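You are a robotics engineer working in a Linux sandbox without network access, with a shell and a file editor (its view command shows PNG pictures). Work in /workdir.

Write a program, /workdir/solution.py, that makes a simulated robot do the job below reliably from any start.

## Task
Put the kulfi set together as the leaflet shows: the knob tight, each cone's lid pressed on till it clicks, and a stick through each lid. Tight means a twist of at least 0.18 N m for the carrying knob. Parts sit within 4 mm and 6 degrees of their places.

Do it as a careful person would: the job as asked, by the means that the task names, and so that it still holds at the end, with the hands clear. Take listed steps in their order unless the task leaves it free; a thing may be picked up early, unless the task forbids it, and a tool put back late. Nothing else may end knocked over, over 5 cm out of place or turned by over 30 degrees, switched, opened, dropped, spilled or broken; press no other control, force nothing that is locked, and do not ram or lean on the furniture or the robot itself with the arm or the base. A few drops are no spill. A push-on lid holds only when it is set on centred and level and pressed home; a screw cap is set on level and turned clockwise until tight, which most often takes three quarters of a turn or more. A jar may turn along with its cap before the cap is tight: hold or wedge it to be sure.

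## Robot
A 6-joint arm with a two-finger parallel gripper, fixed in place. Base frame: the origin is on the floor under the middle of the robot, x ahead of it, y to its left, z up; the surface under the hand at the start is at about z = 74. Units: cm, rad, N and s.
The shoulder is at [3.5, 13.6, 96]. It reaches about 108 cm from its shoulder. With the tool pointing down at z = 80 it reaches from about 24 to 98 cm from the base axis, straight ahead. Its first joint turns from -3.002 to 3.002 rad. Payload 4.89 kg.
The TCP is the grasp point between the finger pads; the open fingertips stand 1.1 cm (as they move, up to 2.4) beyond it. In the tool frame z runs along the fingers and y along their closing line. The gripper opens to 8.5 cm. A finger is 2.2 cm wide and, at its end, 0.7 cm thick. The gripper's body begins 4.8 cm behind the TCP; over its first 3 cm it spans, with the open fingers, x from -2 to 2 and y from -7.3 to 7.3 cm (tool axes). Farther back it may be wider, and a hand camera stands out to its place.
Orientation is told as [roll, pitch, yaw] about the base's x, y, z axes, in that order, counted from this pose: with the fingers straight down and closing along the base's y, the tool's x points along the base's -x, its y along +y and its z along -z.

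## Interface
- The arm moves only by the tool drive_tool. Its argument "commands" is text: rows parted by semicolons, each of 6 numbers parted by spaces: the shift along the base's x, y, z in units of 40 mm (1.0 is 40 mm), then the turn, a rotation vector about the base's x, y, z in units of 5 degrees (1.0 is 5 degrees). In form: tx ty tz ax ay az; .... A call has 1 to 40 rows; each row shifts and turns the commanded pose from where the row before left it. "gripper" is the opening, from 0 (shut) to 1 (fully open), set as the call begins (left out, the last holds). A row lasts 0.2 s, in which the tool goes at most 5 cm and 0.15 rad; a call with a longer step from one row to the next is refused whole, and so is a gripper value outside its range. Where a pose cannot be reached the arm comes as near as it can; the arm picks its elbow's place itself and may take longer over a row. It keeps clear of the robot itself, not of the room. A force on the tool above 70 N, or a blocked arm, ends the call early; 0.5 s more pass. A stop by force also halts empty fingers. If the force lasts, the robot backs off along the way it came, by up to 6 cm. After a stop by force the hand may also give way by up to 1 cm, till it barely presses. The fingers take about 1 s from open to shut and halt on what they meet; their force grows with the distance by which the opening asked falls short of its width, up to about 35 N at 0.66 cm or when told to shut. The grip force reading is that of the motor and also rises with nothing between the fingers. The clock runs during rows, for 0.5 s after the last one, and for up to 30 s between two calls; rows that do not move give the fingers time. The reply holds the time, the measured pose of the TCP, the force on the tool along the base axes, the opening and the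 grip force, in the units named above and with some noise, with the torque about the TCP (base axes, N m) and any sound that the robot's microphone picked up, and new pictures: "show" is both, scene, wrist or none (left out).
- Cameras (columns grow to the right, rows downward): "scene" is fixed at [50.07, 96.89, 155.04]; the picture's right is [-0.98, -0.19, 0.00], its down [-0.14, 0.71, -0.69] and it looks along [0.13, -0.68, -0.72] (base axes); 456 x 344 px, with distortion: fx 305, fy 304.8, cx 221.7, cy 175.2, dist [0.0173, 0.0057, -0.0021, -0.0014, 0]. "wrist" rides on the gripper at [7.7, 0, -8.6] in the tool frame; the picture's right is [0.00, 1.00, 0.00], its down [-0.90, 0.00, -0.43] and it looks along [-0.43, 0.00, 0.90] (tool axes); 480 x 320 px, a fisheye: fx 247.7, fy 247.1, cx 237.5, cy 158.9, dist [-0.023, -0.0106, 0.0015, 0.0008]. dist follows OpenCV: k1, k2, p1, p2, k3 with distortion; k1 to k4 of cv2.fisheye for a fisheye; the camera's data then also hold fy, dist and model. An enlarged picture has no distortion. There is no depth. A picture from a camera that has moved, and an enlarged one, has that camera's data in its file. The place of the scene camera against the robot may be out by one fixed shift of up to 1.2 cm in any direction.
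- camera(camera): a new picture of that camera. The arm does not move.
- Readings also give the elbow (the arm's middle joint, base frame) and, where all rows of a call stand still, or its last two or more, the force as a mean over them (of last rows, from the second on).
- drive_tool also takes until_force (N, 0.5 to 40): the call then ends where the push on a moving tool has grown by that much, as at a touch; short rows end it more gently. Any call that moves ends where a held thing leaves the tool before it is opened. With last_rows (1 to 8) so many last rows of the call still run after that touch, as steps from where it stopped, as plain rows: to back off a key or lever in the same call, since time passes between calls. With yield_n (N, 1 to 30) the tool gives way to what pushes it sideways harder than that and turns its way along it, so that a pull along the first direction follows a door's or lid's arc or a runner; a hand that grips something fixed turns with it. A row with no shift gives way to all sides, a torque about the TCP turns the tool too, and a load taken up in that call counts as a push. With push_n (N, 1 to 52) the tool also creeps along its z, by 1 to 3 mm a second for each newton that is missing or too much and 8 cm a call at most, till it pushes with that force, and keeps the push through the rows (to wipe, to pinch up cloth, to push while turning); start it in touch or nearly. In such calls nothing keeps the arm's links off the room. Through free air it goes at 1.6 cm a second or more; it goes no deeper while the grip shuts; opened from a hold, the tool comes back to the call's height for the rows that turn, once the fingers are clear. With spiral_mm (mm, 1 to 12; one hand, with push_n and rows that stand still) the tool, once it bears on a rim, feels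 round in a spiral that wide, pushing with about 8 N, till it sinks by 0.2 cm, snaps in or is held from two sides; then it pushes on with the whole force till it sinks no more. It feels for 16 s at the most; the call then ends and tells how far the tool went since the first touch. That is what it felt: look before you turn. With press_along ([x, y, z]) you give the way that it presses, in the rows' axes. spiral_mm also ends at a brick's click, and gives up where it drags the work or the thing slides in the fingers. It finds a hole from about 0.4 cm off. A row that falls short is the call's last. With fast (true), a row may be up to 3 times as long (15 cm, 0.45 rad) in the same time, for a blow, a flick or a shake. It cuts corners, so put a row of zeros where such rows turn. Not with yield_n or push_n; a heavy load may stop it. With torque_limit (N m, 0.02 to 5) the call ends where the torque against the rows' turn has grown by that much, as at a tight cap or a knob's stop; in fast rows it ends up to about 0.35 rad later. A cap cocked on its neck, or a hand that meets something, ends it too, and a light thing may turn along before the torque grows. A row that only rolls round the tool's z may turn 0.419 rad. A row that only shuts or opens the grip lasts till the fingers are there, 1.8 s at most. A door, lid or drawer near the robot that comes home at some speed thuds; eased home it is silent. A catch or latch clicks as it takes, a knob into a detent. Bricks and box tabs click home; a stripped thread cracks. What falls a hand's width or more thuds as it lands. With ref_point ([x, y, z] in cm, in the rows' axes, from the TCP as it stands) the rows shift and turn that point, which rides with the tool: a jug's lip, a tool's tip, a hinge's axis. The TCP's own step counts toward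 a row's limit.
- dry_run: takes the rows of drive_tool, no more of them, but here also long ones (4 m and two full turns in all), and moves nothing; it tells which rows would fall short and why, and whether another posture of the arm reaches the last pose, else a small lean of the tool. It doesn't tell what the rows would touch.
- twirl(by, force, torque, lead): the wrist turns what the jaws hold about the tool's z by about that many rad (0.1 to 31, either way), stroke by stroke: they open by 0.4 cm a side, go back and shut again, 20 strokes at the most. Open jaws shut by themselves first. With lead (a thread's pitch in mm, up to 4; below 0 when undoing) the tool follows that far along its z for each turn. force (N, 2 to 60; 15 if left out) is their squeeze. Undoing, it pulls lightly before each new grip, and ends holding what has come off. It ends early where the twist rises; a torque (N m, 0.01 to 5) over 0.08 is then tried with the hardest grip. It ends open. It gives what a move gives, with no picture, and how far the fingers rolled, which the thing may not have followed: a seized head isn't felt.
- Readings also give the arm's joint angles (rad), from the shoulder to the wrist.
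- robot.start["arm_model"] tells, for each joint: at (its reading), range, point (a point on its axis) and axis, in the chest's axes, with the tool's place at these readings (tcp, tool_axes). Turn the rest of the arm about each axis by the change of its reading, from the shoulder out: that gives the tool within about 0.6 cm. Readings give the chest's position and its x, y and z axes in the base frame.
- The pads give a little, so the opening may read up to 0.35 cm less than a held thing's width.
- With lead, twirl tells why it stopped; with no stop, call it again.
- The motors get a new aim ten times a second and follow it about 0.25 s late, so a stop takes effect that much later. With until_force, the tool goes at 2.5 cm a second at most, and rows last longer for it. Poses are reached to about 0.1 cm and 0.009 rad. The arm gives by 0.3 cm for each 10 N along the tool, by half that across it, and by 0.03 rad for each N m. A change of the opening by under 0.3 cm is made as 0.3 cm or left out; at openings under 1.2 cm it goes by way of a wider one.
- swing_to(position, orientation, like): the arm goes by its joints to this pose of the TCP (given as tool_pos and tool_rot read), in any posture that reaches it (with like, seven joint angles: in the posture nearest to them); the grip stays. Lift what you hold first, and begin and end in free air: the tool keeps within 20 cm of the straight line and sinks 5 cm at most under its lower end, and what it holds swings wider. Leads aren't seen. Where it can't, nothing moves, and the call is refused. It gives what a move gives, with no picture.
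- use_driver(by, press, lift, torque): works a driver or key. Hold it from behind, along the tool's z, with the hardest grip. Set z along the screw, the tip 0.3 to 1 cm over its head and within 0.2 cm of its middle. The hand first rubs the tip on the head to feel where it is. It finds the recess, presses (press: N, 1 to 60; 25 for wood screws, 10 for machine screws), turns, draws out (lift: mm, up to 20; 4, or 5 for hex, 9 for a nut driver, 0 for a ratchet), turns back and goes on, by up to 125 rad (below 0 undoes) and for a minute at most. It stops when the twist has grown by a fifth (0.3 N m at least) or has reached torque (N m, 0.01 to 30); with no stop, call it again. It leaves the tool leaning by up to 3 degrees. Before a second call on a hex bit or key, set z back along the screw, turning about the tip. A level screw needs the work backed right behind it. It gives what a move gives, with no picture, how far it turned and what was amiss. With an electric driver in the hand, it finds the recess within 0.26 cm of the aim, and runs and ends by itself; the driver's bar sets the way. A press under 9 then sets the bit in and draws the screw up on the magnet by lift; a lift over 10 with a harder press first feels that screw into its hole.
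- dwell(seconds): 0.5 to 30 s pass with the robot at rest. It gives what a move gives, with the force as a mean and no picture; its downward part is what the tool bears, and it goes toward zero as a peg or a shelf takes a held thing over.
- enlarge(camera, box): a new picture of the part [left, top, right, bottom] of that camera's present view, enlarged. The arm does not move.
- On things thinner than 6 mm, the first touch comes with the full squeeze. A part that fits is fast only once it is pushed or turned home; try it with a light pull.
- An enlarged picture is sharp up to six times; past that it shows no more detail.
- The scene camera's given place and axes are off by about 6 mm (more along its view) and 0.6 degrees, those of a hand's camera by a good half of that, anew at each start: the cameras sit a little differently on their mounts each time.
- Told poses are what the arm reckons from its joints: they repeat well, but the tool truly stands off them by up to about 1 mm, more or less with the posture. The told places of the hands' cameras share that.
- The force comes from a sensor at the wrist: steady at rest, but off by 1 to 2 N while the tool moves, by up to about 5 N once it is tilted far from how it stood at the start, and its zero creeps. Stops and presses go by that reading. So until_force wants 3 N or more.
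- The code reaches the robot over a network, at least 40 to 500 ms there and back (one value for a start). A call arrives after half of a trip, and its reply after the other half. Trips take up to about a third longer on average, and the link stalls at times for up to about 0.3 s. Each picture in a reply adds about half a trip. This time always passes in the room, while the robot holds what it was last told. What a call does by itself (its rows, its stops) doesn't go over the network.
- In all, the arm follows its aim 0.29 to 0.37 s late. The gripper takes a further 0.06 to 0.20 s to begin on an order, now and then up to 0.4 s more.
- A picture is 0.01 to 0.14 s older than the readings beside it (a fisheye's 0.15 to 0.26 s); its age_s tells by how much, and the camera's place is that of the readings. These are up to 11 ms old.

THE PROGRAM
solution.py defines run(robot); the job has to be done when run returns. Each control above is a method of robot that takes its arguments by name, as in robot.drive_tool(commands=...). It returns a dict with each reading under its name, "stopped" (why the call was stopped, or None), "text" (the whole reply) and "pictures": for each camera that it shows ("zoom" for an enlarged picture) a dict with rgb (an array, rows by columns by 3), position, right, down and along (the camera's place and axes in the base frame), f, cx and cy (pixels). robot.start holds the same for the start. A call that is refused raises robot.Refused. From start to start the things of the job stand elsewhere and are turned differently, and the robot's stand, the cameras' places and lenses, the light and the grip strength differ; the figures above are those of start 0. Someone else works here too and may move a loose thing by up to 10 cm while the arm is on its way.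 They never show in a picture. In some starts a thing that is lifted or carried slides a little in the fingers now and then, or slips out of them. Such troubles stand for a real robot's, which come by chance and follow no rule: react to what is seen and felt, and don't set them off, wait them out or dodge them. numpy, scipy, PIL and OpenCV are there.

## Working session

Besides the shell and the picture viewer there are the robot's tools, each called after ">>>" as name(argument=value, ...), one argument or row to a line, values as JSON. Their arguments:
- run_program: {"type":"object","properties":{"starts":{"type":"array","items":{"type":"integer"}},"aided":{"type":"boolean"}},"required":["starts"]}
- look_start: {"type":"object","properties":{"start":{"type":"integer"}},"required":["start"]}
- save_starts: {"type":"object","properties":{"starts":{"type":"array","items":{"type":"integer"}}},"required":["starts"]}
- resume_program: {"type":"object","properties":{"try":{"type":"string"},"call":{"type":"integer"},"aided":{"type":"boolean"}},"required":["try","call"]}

Start 0 reads:
time_s: 0.0
tool_pos: [48.26, 21.42, 110.33]
tool_rot: [-0.002, 0.0, 0.002]
ft_force: [0.0, 0.0, 0.0]
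torque: [0.0, 0.0, 0.0]
width: 8.51
gripper_force: 0.1
joint angles: [0.183, -0.084, 0.0, 1.752, 1.669, 1.573, 0.182]
elbow: [2.41, 0.02, 138.41]
chest position: [0.04, 0.01, 96.01]
chest axes: [[1.0, 0.0, 0.0], [0.0, 1.0, 0.0], [0.0, 0.0, 1.0]]
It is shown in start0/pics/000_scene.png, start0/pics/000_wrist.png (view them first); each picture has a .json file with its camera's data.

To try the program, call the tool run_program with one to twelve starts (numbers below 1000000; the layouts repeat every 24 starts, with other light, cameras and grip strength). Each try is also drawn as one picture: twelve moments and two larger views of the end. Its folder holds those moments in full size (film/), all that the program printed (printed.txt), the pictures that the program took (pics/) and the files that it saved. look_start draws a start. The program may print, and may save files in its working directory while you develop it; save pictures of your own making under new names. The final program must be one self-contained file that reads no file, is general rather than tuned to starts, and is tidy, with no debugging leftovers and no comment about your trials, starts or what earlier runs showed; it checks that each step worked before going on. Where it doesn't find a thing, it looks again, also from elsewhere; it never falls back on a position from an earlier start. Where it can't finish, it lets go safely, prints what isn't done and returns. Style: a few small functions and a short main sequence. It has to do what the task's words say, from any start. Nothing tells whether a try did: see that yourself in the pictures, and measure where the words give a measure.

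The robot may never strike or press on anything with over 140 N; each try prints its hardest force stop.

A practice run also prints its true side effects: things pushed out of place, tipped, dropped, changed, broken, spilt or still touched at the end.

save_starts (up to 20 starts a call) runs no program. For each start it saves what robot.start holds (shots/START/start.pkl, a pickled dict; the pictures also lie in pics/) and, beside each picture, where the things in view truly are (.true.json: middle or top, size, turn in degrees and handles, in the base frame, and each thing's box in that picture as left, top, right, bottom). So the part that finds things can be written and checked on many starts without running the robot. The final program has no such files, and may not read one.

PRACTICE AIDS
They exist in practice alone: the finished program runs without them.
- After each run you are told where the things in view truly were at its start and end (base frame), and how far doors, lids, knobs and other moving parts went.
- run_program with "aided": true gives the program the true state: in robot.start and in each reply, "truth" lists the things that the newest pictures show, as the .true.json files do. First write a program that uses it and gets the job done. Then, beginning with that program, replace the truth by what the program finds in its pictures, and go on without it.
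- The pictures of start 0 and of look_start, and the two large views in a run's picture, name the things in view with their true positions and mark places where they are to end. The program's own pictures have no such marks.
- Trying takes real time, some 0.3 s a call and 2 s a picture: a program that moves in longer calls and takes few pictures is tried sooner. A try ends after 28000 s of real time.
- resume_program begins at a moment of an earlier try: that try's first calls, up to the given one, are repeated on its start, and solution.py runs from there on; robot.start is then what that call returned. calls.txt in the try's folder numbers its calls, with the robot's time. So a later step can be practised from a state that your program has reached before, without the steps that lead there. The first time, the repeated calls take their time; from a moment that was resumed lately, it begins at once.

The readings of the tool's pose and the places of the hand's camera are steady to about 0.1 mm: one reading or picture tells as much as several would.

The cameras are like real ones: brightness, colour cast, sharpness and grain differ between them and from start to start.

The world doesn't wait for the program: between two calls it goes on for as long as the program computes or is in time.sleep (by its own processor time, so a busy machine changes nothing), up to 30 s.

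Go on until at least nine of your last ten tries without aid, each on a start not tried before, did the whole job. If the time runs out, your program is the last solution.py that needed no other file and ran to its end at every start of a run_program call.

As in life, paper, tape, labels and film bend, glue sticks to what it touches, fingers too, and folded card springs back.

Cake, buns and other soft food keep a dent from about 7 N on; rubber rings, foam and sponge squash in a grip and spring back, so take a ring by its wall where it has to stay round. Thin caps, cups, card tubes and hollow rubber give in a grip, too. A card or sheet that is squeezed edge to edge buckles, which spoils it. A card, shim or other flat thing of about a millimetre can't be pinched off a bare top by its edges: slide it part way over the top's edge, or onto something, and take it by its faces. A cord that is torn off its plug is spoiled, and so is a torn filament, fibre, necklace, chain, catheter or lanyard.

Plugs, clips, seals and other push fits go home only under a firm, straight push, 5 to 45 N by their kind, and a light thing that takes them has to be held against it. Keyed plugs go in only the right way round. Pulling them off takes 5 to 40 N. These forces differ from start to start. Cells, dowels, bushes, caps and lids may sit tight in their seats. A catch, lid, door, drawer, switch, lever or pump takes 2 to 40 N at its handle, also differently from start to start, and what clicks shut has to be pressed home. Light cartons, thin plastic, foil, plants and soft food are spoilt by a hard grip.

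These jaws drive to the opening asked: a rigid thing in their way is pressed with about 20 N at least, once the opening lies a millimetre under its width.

```bash
cd /workdir; ls -laR . | head -50; cat start0/pics/*.json
```

```text
.:
total 16
drwxr-xr-x  4 agent agent 4096 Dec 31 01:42 .
drwxr-xr-x 22 root  root  4096 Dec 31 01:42 ..
drwxr-xr-x  2 agent agent 4096 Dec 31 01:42 pics
drwxr-xr-x  3 agent agent 4096 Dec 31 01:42 start0

./pics:
total 8
drwxr-xr-x 2 agent agent 4096 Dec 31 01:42 .
drwxr-xr-x 4 agent agent 4096 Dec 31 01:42 ..

./start0:
total 12
drwxr-xr-x 3 agent agent 4096 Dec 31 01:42 .
drwxr-xr-x 4 agent agent 4096 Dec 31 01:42 ..
drwxr-xr-x 2 agent agent 4096 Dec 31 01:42 pics

./start0/pics:
total 452
drwxr-xr-x 2 agent agent   4096 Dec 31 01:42 .
drwxr-xr-x 3 agent agent   4096 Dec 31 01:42 ..
-rw-r--r-- 1 agent agent    275 Jan  1  1970 000_scene.json
-rw-r--r-- 1 agent agent 236245 Jan  1  1970 000_scene.png
-rw-r--r-- 1 agent agent    268 Jan  1  1970 000_wrist.json
-rw-r--r-- 1 agent agent 207957 Jan  1  1970 000_wrist.png
{"position": [50.07, 96.89, 155.04], "right": [-0.9814, -0.1917, 0.0], "down": [-0.138, 0.7062, -0.6944], "along": [0.1331, -0.6815, -0.7196], "f": 305.0, "cx": 221.7, "cy": 175.2, "fy": 304.8, "dist": [0.0173, 0.0057, -0.0021, -0.0014, 0], "model": "radial", "age_s": 0.062}{"position": [40.63, 21.51, 118.99], "right": [-0.0, 1.0, -0.0018], "down": [0.9025, 0.0008, 0.4308], "along": [0.4308, -0.0016, -0.9025], "f": 247.7, "cx": 237.5, "cy": 158.9, "fy": 247.1, "dist": [-0.023, -0.0106, 0.0015, 0.0008], "model": "fisheye", "age_s": 0.171}
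```

View /workdir/start0/pics/000_scene.png

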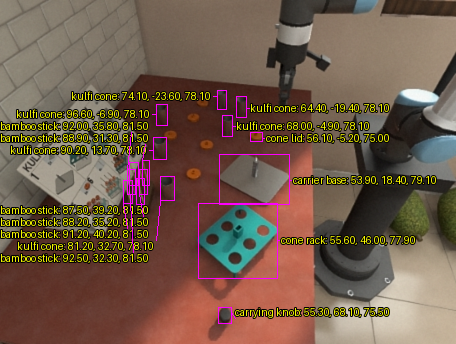

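View /workdir/start0/pics/000_wrist.png

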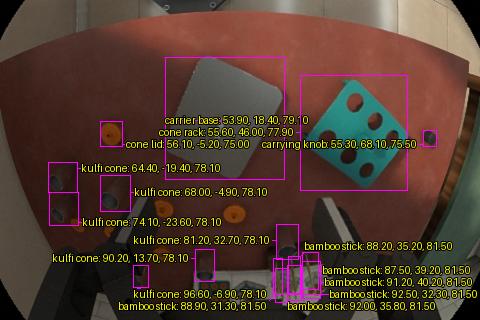

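>>> save_starts(
  starts=[0,1,2,3,4,5,6,7,8,9,10,11],
)

```text
shots/0: start.pkl, pics/000_scene.true.json, pics/000_wrist.true.json
shots/1: start.pkl, pics/000_scene.true.json, pics/000_wrist.true.json
shots/2: start.pkl, pics/000_scene.true.json, pics/000_wrist.true.json
shots/3: start.pkl, pics/000_scene.true.json, pics/000_wrist.true.json
shots/4: start.pkl, pics/000_scene.true.json, pics/000_wrist.true.json
shots/5: start.pkl, pics/000_scene.true.json, pics/000_wrist.true.json
shots/6: start.pkl, pics/000_scene.true.json, pics/000_wrist.true.json
shots/7: start.pkl, pics/000_scene.true.json, pics/000_wrist.true.json
shots/8: start.pkl, pics/000_scene.true.json, pics/000_wrist.true.json
shots/9: start.pkl, pics/000_scene.true.json, pics/000_wrist.true.json
shots/10: start.pkl, pics/000_scene.true.json, pics/000_wrist.true.json
shots/11: start.pkl, pics/000_scene.true.json, pics/000_wrist.true.json
```

>>> look_start(
  start=1,
)

```text
time_s: 0.0
tool_pos: [51.65, 31.29, 106.22]
tool_rot: [0.0, 0.0, 0.0]
ft_force: [0.0, 0.0, 0.0]
torque: [0.0, 0.0, 0.0]
width: 8.52
gripper_force: 0.0
joint angles: [0.356, 0.124, 0.0, 1.646, 1.77, 1.571, 0.356]
elbow: [10.69, 2.51, 138.19]
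chest position: [0.01, 0.01, 96.0]
chest axes: [[1.0, 0.0, 0.0], [0.0, 1.0, 0.0], [0.0, 0.0, 1.0]]
pictures: runs/002_start1/pics/000_scene.png, runs/002_start1/pics/000_wrist.png
```

```bash
cd /workdir; ls -R shots/0 runs; cat shots/0/pics/000_scene.true.json; echo; cat shots/0/pics/000_wrist.true.json; python3 -c "
import pickle
d=pickle.load(open('shots/0/start.pkl','rb'))
for k,v in d.items():
    if k=='pictures':
        for c,p in v.items(): print(c,{a:(b if a!='rgb' else b.shape) for a,b in p.items()})
    else: print(k,repr(v))
"; nproc; free -g; python3 -V; pip list 2>/dev/null
```

```text
runs:
002_start1

runs/002_start1:
pics

runs/002_start1/pics:
000_scene.json
000_scene.png
000_wrist.json
000_wrist.png

shots/0:
pics
start.pkl

shots/0/pics:
000_scene.json
000_scene.png
000_scene.true.json
000_wrist.json
000_wrist.png
000_wrist.true.json
{"time_s": 0.0, "things": [{"name": "carrier base", "centre": [53.9, 18.4, 79.1], "size": [20.8, 16.8, 10.3], "yaw": -26.0, "tilt": 0, "foot_top_z": [74.0, 84.3], "box": [219, 154, 289, 204]}, {"name": "cone rack", "centre": [55.6, 46.0, 77.9], "size": [19.6, 15.6, 7.9], "yaw": 57.0, "tilt": 0, "foot_top_z": [74.0, 81.9], "box": [198, 203, 277, 278]}, {"name": "kulfi cone", "centre": [90.2, 13.7, 78.1], "size": [4.3, 4.3, 8.2], "yaw": 38.0, "tilt": 0, "foot_top_z": [74.0, 82.2], "box": [153, 137, 166, 159]}, {"name": "bamboo stick", "centre": [87.5, 39.2, 81.5], "size": [0.4, 0.4, 14.0], "yaw": -80.0, "tilt": 2, "foot_top_z": [74.5, 88.5], "box": [136, 178, 144, 204]}, {"name": "kulfi cone", "centre": [96.6, -6.9, 78.1], "size": [4.3, 4.3, 8.2], "yaw": 161.0, "tilt": 0, "foot_top_z": [74.0, 82.2], "box": [156, 104, 167, 125]}, {"name": "bamboo stick", "centre": [88.2, 35.2, 81.5], "size": [0.4, 0.4, 14.0], "yaw": -80.0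, "tilt": 2, "foot_top_z": [74.5, 88.5], "box": [139, 169, 147, 194]}, {"name": "kulfi cone", "centre": [68.0, -4.9, 78.1], "size": [4.3, 4.3, 8.2], "yaw": -83.0, "tilt": 0, "foot_top_z": [74.0, 82.2], "box": [222, 115, 232, 136]}, {"name": "bamboo stick", "centre": [88.9, 31.3, 81.5], "size": [0.4, 0.4, 14.0], "yaw": -80.0, "tilt": 2, "foot_top_z": [74.5, 88.5], "box": [142, 160, 149, 185]}, {"name": "kulfi cone", "centre": [64.4, -19.4, 78.1], "size": [4.3, 4.3, 8.2], "yaw": -141.0, "tilt": 0, "foot_top_z": [74.0, 82.2], "box": [236, 96, 246, 117]}, {"name": "bamboo stick", "centre": [91.2, 40.2, 81.5], "size": [0.4, 0.4, 14.0], "yaw": -80.0, "tilt": 2, "foot_top_z": [74.5, 88.5], "box": [123, 180, 132, 203]}, {"name": "kulfi cone", "centre": [81.2, 32.7, 78.1], "size": [4.3, 4.3, 8.2], "yaw": 102.0, "tilt": 0, "foot_top_z": [74.0, 82.2], "box": [160, 176, 174, 200]}, {"name": "bamboo stick", "centre": [92.0, 35.8, 81.5], "size": [0.4, 0.4, 14.0], "yaw": -80.0, "tilt": 2, "foot_top_z": [74.5, 88.5], "box": [127, 169, 135, 194]}, {"name": "kulfi cone", "centre": [74.1, -23.6, 78.1], "size": [4.3, 4.3, 8.2], "yaw": -57.0, "tilt": 0, "foot_top_z": [74.0, 82.2], "box": [217, 90, 226, 109]}, {"name": "bamboo stick", "centre": [92.5, 32.3, 81.5], "size": [0.4, 0.4, 14.0], "yaw": -80.0, "tilt": 2, "foot_top_z": [74.5, 88.5], "box": [129, 162, 138, 185]}, {"name": "carrying knob", "centre": [55.3, 68.1, 75.5], "size": [3.1, 3.1, 3.0], "yaw": 107.0, "tilt": 0, "foot_top_z": [74.0, 77.0], "box": [218, 307, 231, 323]}, {"name": "cone lid", "centre": [56.1, -5.2, 75.0], "size": [5.2, 5.2, 2.0], "yaw": 153.0, "tilt": 0, "foot_top_z": [74.0, 76.0], "box": [250, 132, 262, 141]}]}
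{"time_s": 0.0, "things": [{"name": "carrier base", "centre": [53.9, 18.4, 79.1], "size": [20.8, 16.8, 10.3], "yaw": -26.0, "tilt": 0, "foot_top_z": [74.0, 84.3], "box": [165, 57, 284, 179]}, {"name": "cone rack", "centre": [55.6, 46.0, 77.9], "size": [19.6, 15.6, 7.9], "yaw": 57.0, "tilt": 0, "foot_top_z": [74.0, 81.9], "box": [300, 75, 407, 190]}, {"name": "kulfi cone", "centre": [90.2, 13.7, 78.1], "size": [4.3, 4.3, 8.2], "yaw": 38.0, "tilt": 0, "foot_top_z": [74.0, 82.2], "box": [195, 249, 214, 281]}, {"name": "bamboo stick", "centre": [87.5, 39.2, 81.5], "size": [0.4, 0.4, 14.0], "yaw": -80.0, "tilt": 2, "foot_top_z": [74.5, 88.5], "box": [302, 252, 318, 289]}, {"name": "kulfi cone", "centre": [96.6, -6.9, 78.1], "size": [4.3, 4.3, 8.2], "yaw": 161.0, "tilt": 0, "foot_top_z": [74.0, 82.2], "box": [133, 265, 148, 287]}, {"name": "bamboo stick", "centre": [88.2, 35.2, 81.5], "size": [0.4, 0.4, 14.0], "yaw": -80.0, "tilt": 2, "foot_top_z": [74.5, 88.5], "box": [288, 256, 300, 293]}, {"name": "kulfi cone", "centre": [68.0, -4.9, 78.1], "size": [4.3, 4.3, 8.2], "yaw": -83.0, "tilt": 0, "foot_top_z": [74.0, 82.2], "box": [100, 175, 130, 211]}, {"name": "bamboo stick", "centre": [88.9, 31.3, 81.5], "size": [0.4, 0.4, 14.0], "yaw": -80.0, "tilt": 2, "foot_top_z": [74.5, 88.5], "box": [273, 258, 282, 294]}, {"name": "kulfi cone", "centre": [64.4, -19.4, 78.1], "size": [4.3, 4.3, 8.2], "yaw": -141.0, "tilt": 0, "foot_top_z": [74.0, 82.2], "box": [48, 162, 77, 192]}, {"name": "bamboo stick", "centre": [91.2, 40.2, 81.5], "size": [0.4, 0.4, 14.0], "yaw": -80.0, "tilt": 2, "foot_top_z": [74.5, 88.5], "box": [302, 261, 320, 298]}, {"name": "kulfi cone", "centre": [81.2, 32.7, 78.1], "size": [4.3, 4.3, 8.2], "yaw": 102.0, "tilt": 0, "foot_top_z": [74.0, 82.2], "box": [276, 224, 298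, 259]}, {"name": "bamboo stick", "centre": [92.0, 35.8, 81.5], "size": [0.4, 0.4, 14.0], "yaw": -80.0, "tilt": 2, "foot_top_z": [74.5, 88.5], "box": [287, 265, 301, 300]}, {"name": "kulfi cone", "centre": [74.1, -23.6, 78.1], "size": [4.3, 4.3, 8.2], "yaw": -57.0, "tilt": 0, "foot_top_z": [74.0, 82.2], "box": [49, 192, 78, 225]}, {"name": "bamboo stick", "centre": [92.5, 32.3, 81.5], "size": [0.4, 0.4, 14.0], "yaw": -80.0, "tilt": 2, "foot_top_z": [74.5, 88.5], "box": [275, 268, 287, 302]}, {"name": "carrying knob", "centre": [55.3, 68.1, 75.5], "size": [3.1, 3.1, 3.0], "yaw": 107.0, "tilt": 0, "foot_top_z": [74.0, 77.0], "box": [423, 130, 436, 146]}, {"name": "cone lid", "centre": [56.1, -5.2, 75.0], "size": [5.2, 5.2, 2.0], "yaw": 153.0, "tilt": 0, "foot_top_z": [74.0, 76.0], "box": [100, 121, 122, 146]}]}stopped None
text 'time_s: 0.0\ntool_pos: [48.26, 21.42, 110.33]\ntool_rot: [-0.002, 0.0, 0.002]\nft_force: [0.0, 0.0, 0.0]\ntorque: [0.0, 0.0, 0.0]\nwidth: 8.51\ngripper_force: 0.1\njoint angles: [0.183, -0.084, 0.0, 1.752, 1.669, 1.573, 0.182]\nelbow: [2.41, 0.02, 138.41]\nchest position: [0.04, 0.01, 96.01]\nchest axes: [[1.0, 0.0, 0.0], [0.0, 1.0, 0.0], [0.0, 0.0, 1.0]]'
time_s 0.0
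tool_pos [48.26, 21.42, 110.33]
tool_rot [-0.002, 0.0, 0.002]
ft_force [0.0, 0.0, 0.0]
torque [0.0, 0.0, 0.0]
width 8.51
gripper_force 0.1
joint angles [0.183, -0.084, 0.0, 1.752, 1.669, 1.573, 0.182]
elbow [2.41, 0.02, 138.41]
chest position [0.04, 0.01, 96.01]
chest axes [[1.0, 0.0, 0.0], [0.0, 1.0, 0.0], [0.0, 0.0, 1.0]]
scene {'position': array([ 50.07,  96.89, 155.04]), 'right': array([-0.9814, -0.1917,  0.    ]), 'down': array([-0.138 ,  0.7062, -0.6944]), 'along': array([ 0.1331, -0.6815, -0.7196]), 'f': 305.0, 'cx': 221.7, 'cy': 175.2, 'fy': 304.8, 'dist': array([ 0.0173,  0.0057, -0.0021, -0.0014,  0.    ]), 'model': 'radial', 'age_s': 0.062, 'rgb': (344, 456, 3)}
wrist {'position': array([ 40.63,  21.51, 118.99]), 'right': array([-0.    ,  1.    , -0.0018]), 'down': array([9.025e-01, 8.000e-04, 4.308e-01]), 'along': array([ 0.4308, -0.0016, -0.9025]), 'f': 247.7, 'cx': 237.5, 'cy': 158.9, 'fy': 247.1, 'dist': array([-0.023 , -0.0106,  0.0015,  0.0008]), 'model': 'fisheye', 'age_s': 0.171, 'rgb': (320, 480, 3)}
arm_model {'at': [0.18309, -0.0836, 0.0, 1.75179, 1.66836, 1.57184, 0.18204], 'range': [[-2.96706, 2.96706], [-1.65806, 1.95477], [0.0, 0.0], [0.03491, 2.86234], [-1.15192, 4.76475], [-2.96706, 2.96706], [-3.05433, 3.05433]], 'point': [[6.0, 0.0, 0.0], [3.49, 13.57, 0.0], [3.49, 13.57, 0.0], [2.39, 0.04, 42.35], [40.75, 7.15, 38.54], [38.44, 19.63, 38.54], [48.27, 21.45, 28.54]], 'axis': [[0.0, 0.0, 1.0], [-0.1821, 0.9833, 0.0], [0.0, 0.0, 0.0], [-0.1821, 0.9833, 0.0], [0.1821, -0.9833, 0.0], [-0.9833, -0.1821, -0.0001], [0.0002, -0.001, -1.0]], 'slides': [False, False, False, False, False, False, False], 'tcp': [48.27, 21.43, 14.33], 'tool_axes': [[-1.0, -0.0011, -0.0002], [-0.0011, 1.0, -0.001], [0.0002, -0.001, -1.0]]}
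2
               total        used        free      shared  buff/cache   available
Mem:               3           0           3           0           0           3
Swap:              0           0           0
Python 3.13.15
```

```bash
cd /workdir; mkdir -p v; python3 -c "
import pickle,cv2,numpy as np
for s in range(12):
    d=pickle.load(open(f'shots/{s}/start.pkl','rb'))
    a=d['pictures']['scene']['rgb'];b=d['pictures']['wrist']['rgb']
    print(s,a.shape,b.shape,d['tool_pos'],d['pictures']['scene']['position'])
d=pickle.load(open('shots/0/start.pkl','rb'))
cv2.imwrite('v/a.png',cv2.resize(d['pictures']['scene']['rgb'][...,::-1],None,fx=3,fy=3,interpolation=cv2.INTER_CUBIC))
cv2.imwrite('v/b.png',cv2.resize(d['pictures']['wrist']['rgb'][...,::-1],None,fx=3,fy=3,interpolation=cv2.INTER_CUBIC))
"
```

```text
0 (344, 456, 3) (320, 480, 3) [48.26, 21.42, 110.33] [ 50.07  96.89 155.04]
1 (344, 456, 3) (320, 480, 3) [51.65, 31.29, 106.22] [ 28.87 -29.91 163.29]
2 (344, 456, 3) (320, 480, 3) [49.4, -7.94, 105.99] [-27.08  91.   160.37]
3 (344, 456, 3) (320, 480, 3) [54.71, -12.19, 112.13] [ 28.14  69.94 176.27]
4 (344, 456, 3) (320, 480, 3) [51.97, -26.73, 106.1] [ 28.61 100.51 193.85]
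5 (344, 456, 3) (320, 480, 3) [47.15, 21.14, 104.31] [ 27.73  84.56 146.69]
6 (344, 456, 3) (320, 480, 3) [55.71, 24.72, 110.44] [ 21.61 -42.04 149.09]
7 (344, 456, 3) (320, 480, 3) [61.12, 12.31, 106.16] [  1.82  71.63 148.84]
8 (344, 456, 3) (320, 480, 3) [53.69, 10.81, 110.7] [ 48.15 -46.35 164.5 ]
9 (344, 456, 3) (320, 480, 3) [55.26, -9.39, 111.63] [ -9.33  89.42 168.63]
10 (344, 456, 3) (320, 480, 3) [46.06, -20.37, 102.05] [  7.59  70.34 144.06]
11 (344, 456, 3) (320, 480, 3) [39.85, -18.66, 104.61] [ 38.85  85.21 148.87]
```

View /workdir/v/a.png

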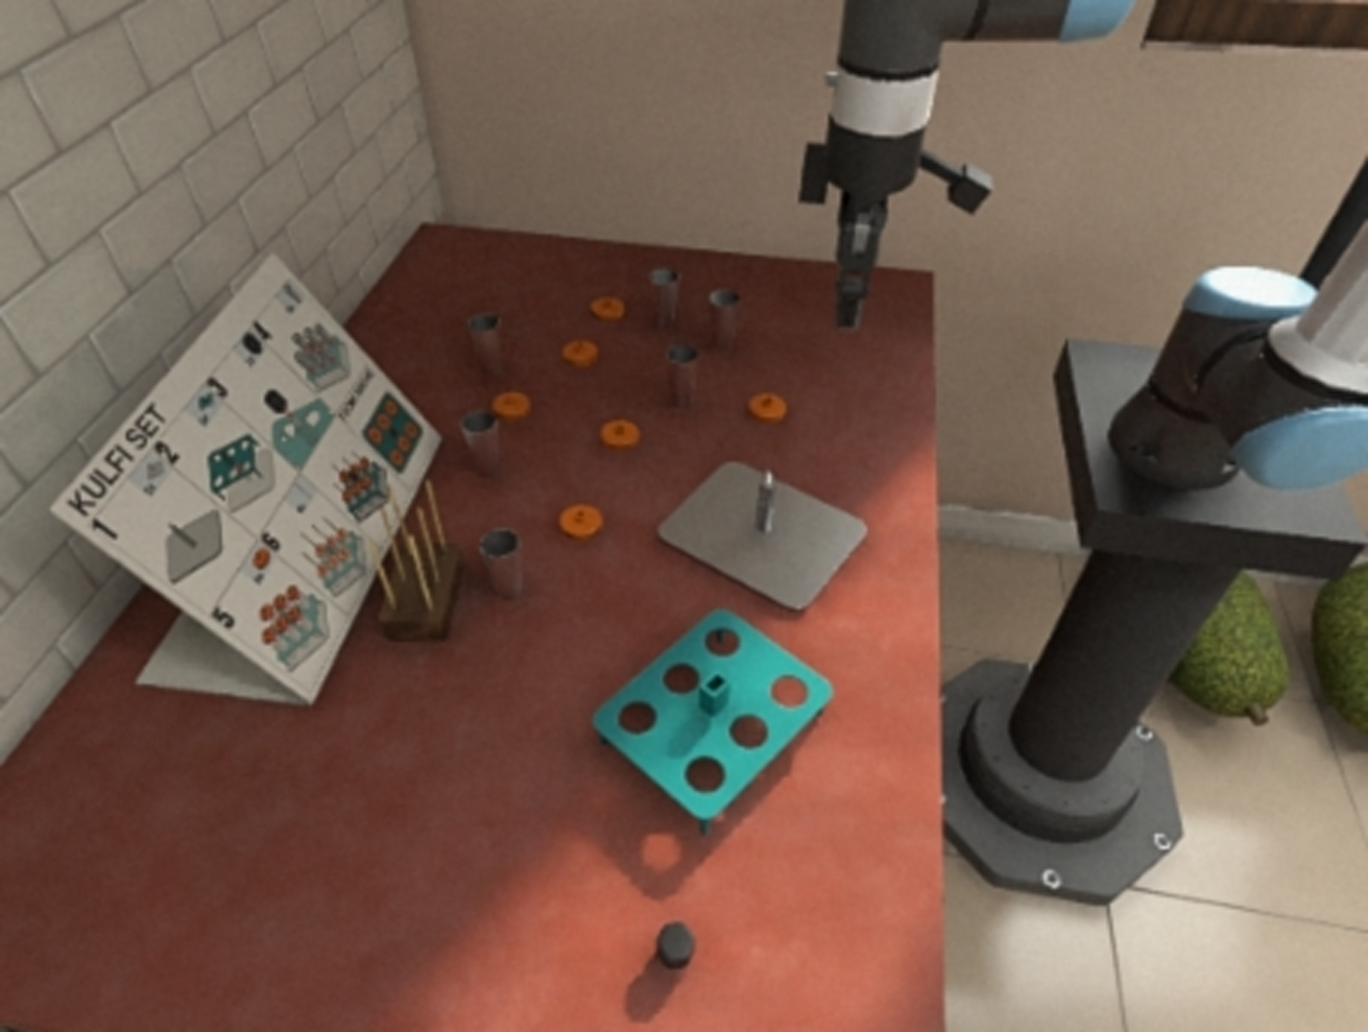

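View /workdir/v/b.png

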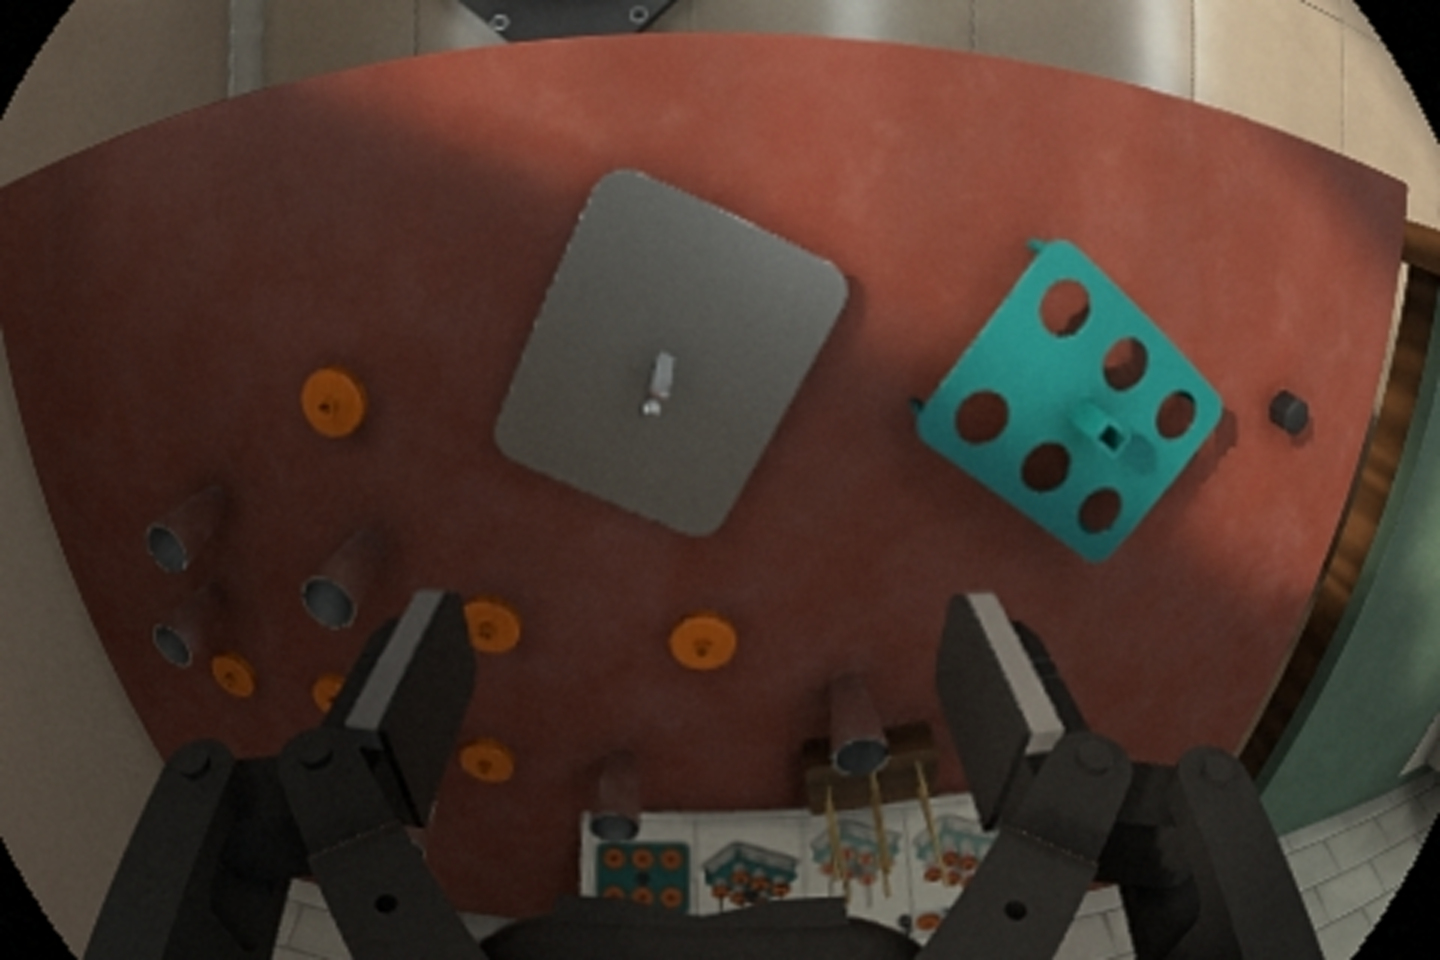

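```bash
cd /workdir; python3 -c "
import pickle,cv2,numpy as np
for nm,cam in (('a','scene'),('b','wrist')):
  ims=[]
  for s in range(12):
    d=pickle.load(open(f'shots/{s}/start.pkl','rb'))
    ims.append(d['pictures'][cam]['rgb'][...,::-1])
  cv2.imwrite(f'v/{nm}.png',np.vstack([np.hstack(ims[i*4:i*4+4]) for i in range(3)]))
"
```

```text
(no output)
```

View /workdir/v/a.png

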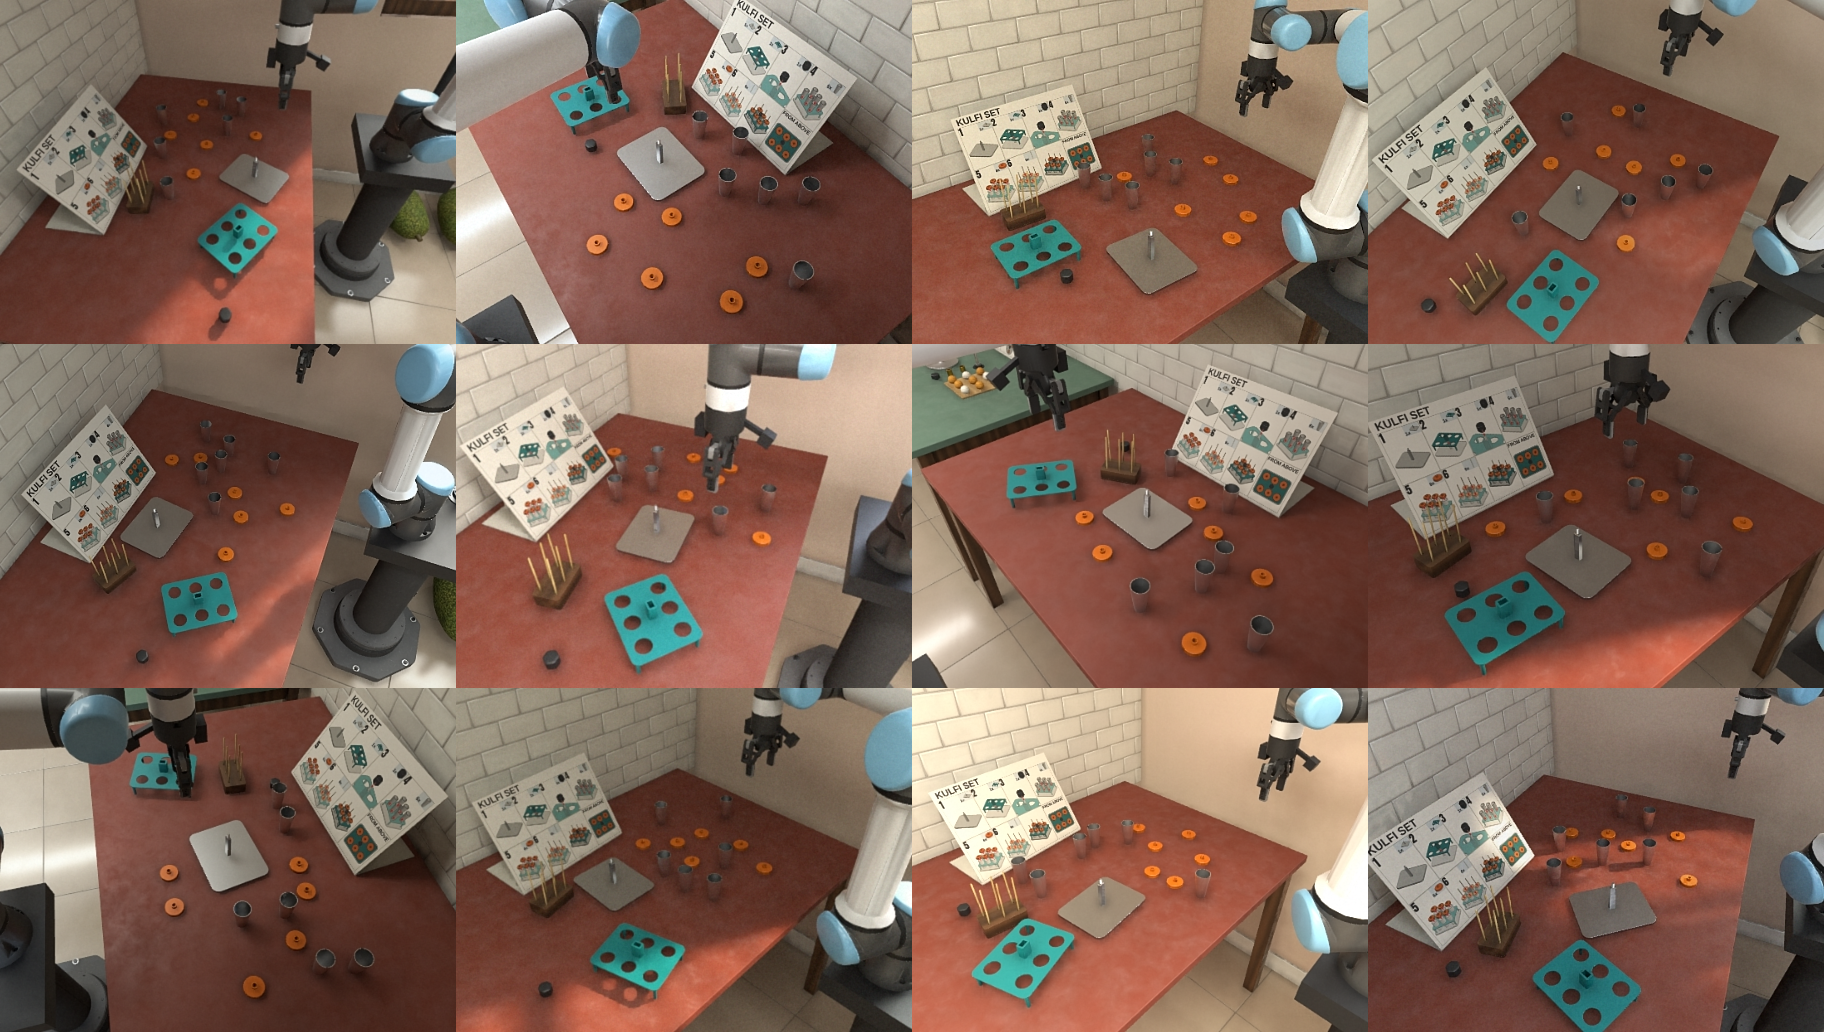

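View /workdir/v/b.png

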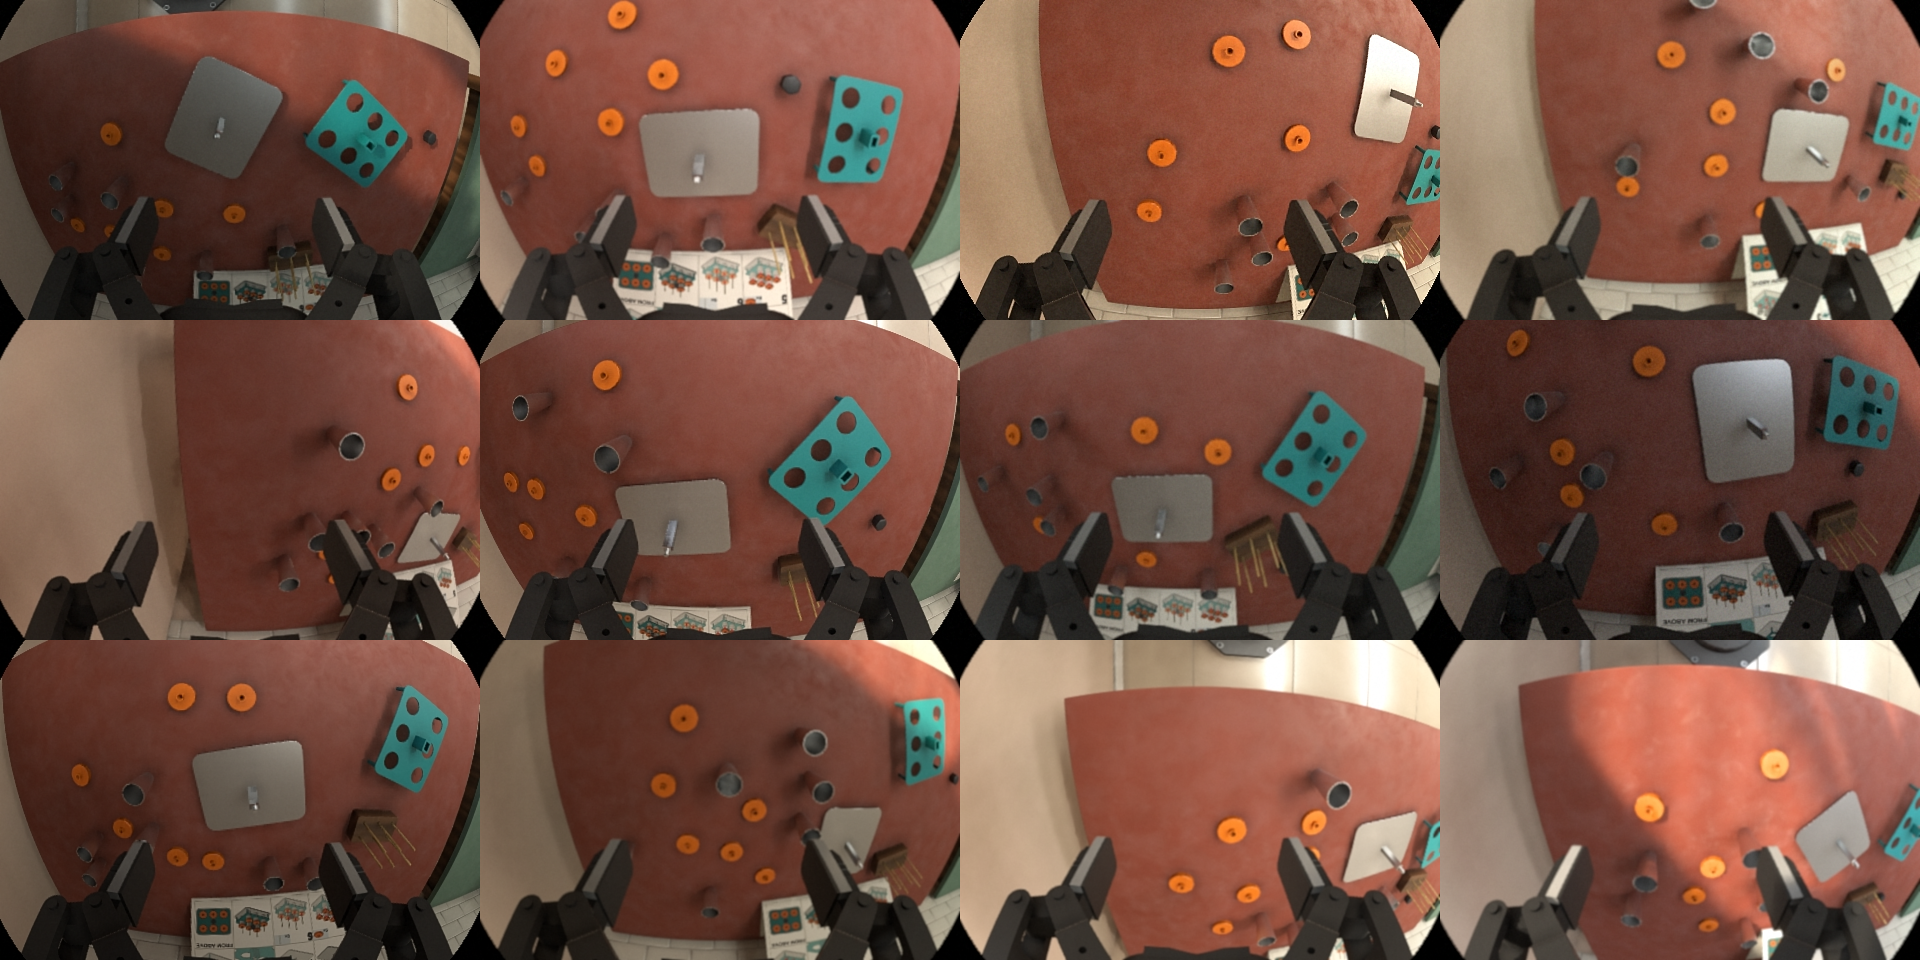

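>>> save_starts(
  starts=[12,13,14,15,16,17,18,19,20,21,22,23],
)

```text
shots/12: start.pkl, pics/000_scene.true.json, pics/000_wrist.true.json
shots/13: start.pkl, pics/000_scene.true.json, pics/000_wrist.true.json
shots/14: start.pkl, pics/000_scene.true.json, pics/000_wrist.true.json
shots/15: start.pkl, pics/000_scene.true.json, pics/000_wrist.true.json
shots/16: start.pkl, pics/000_scene.true.json, pics/000_wrist.true.json
shots/17: start.pkl, pics/000_scene.true.json, pics/000_wrist.true.json
shots/18: start.pkl, pics/000_scene.true.json, pics/000_wrist.true.json
shots/19: start.pkl, pics/000_scene.true.json, pics/000_wrist.true.json
shots/20: start.pkl, pics/000_scene.true.json, pics/000_wrist.true.json
shots/21: start.pkl, pics/000_scene.true.json, pics/000_wrist.true.json
shots/22: start.pkl, pics/000_scene.true.json, pics/000_wrist.true.json
shots/23: start.pkl, pics/000_scene.true.json, pics/000_wrist.true.json
```

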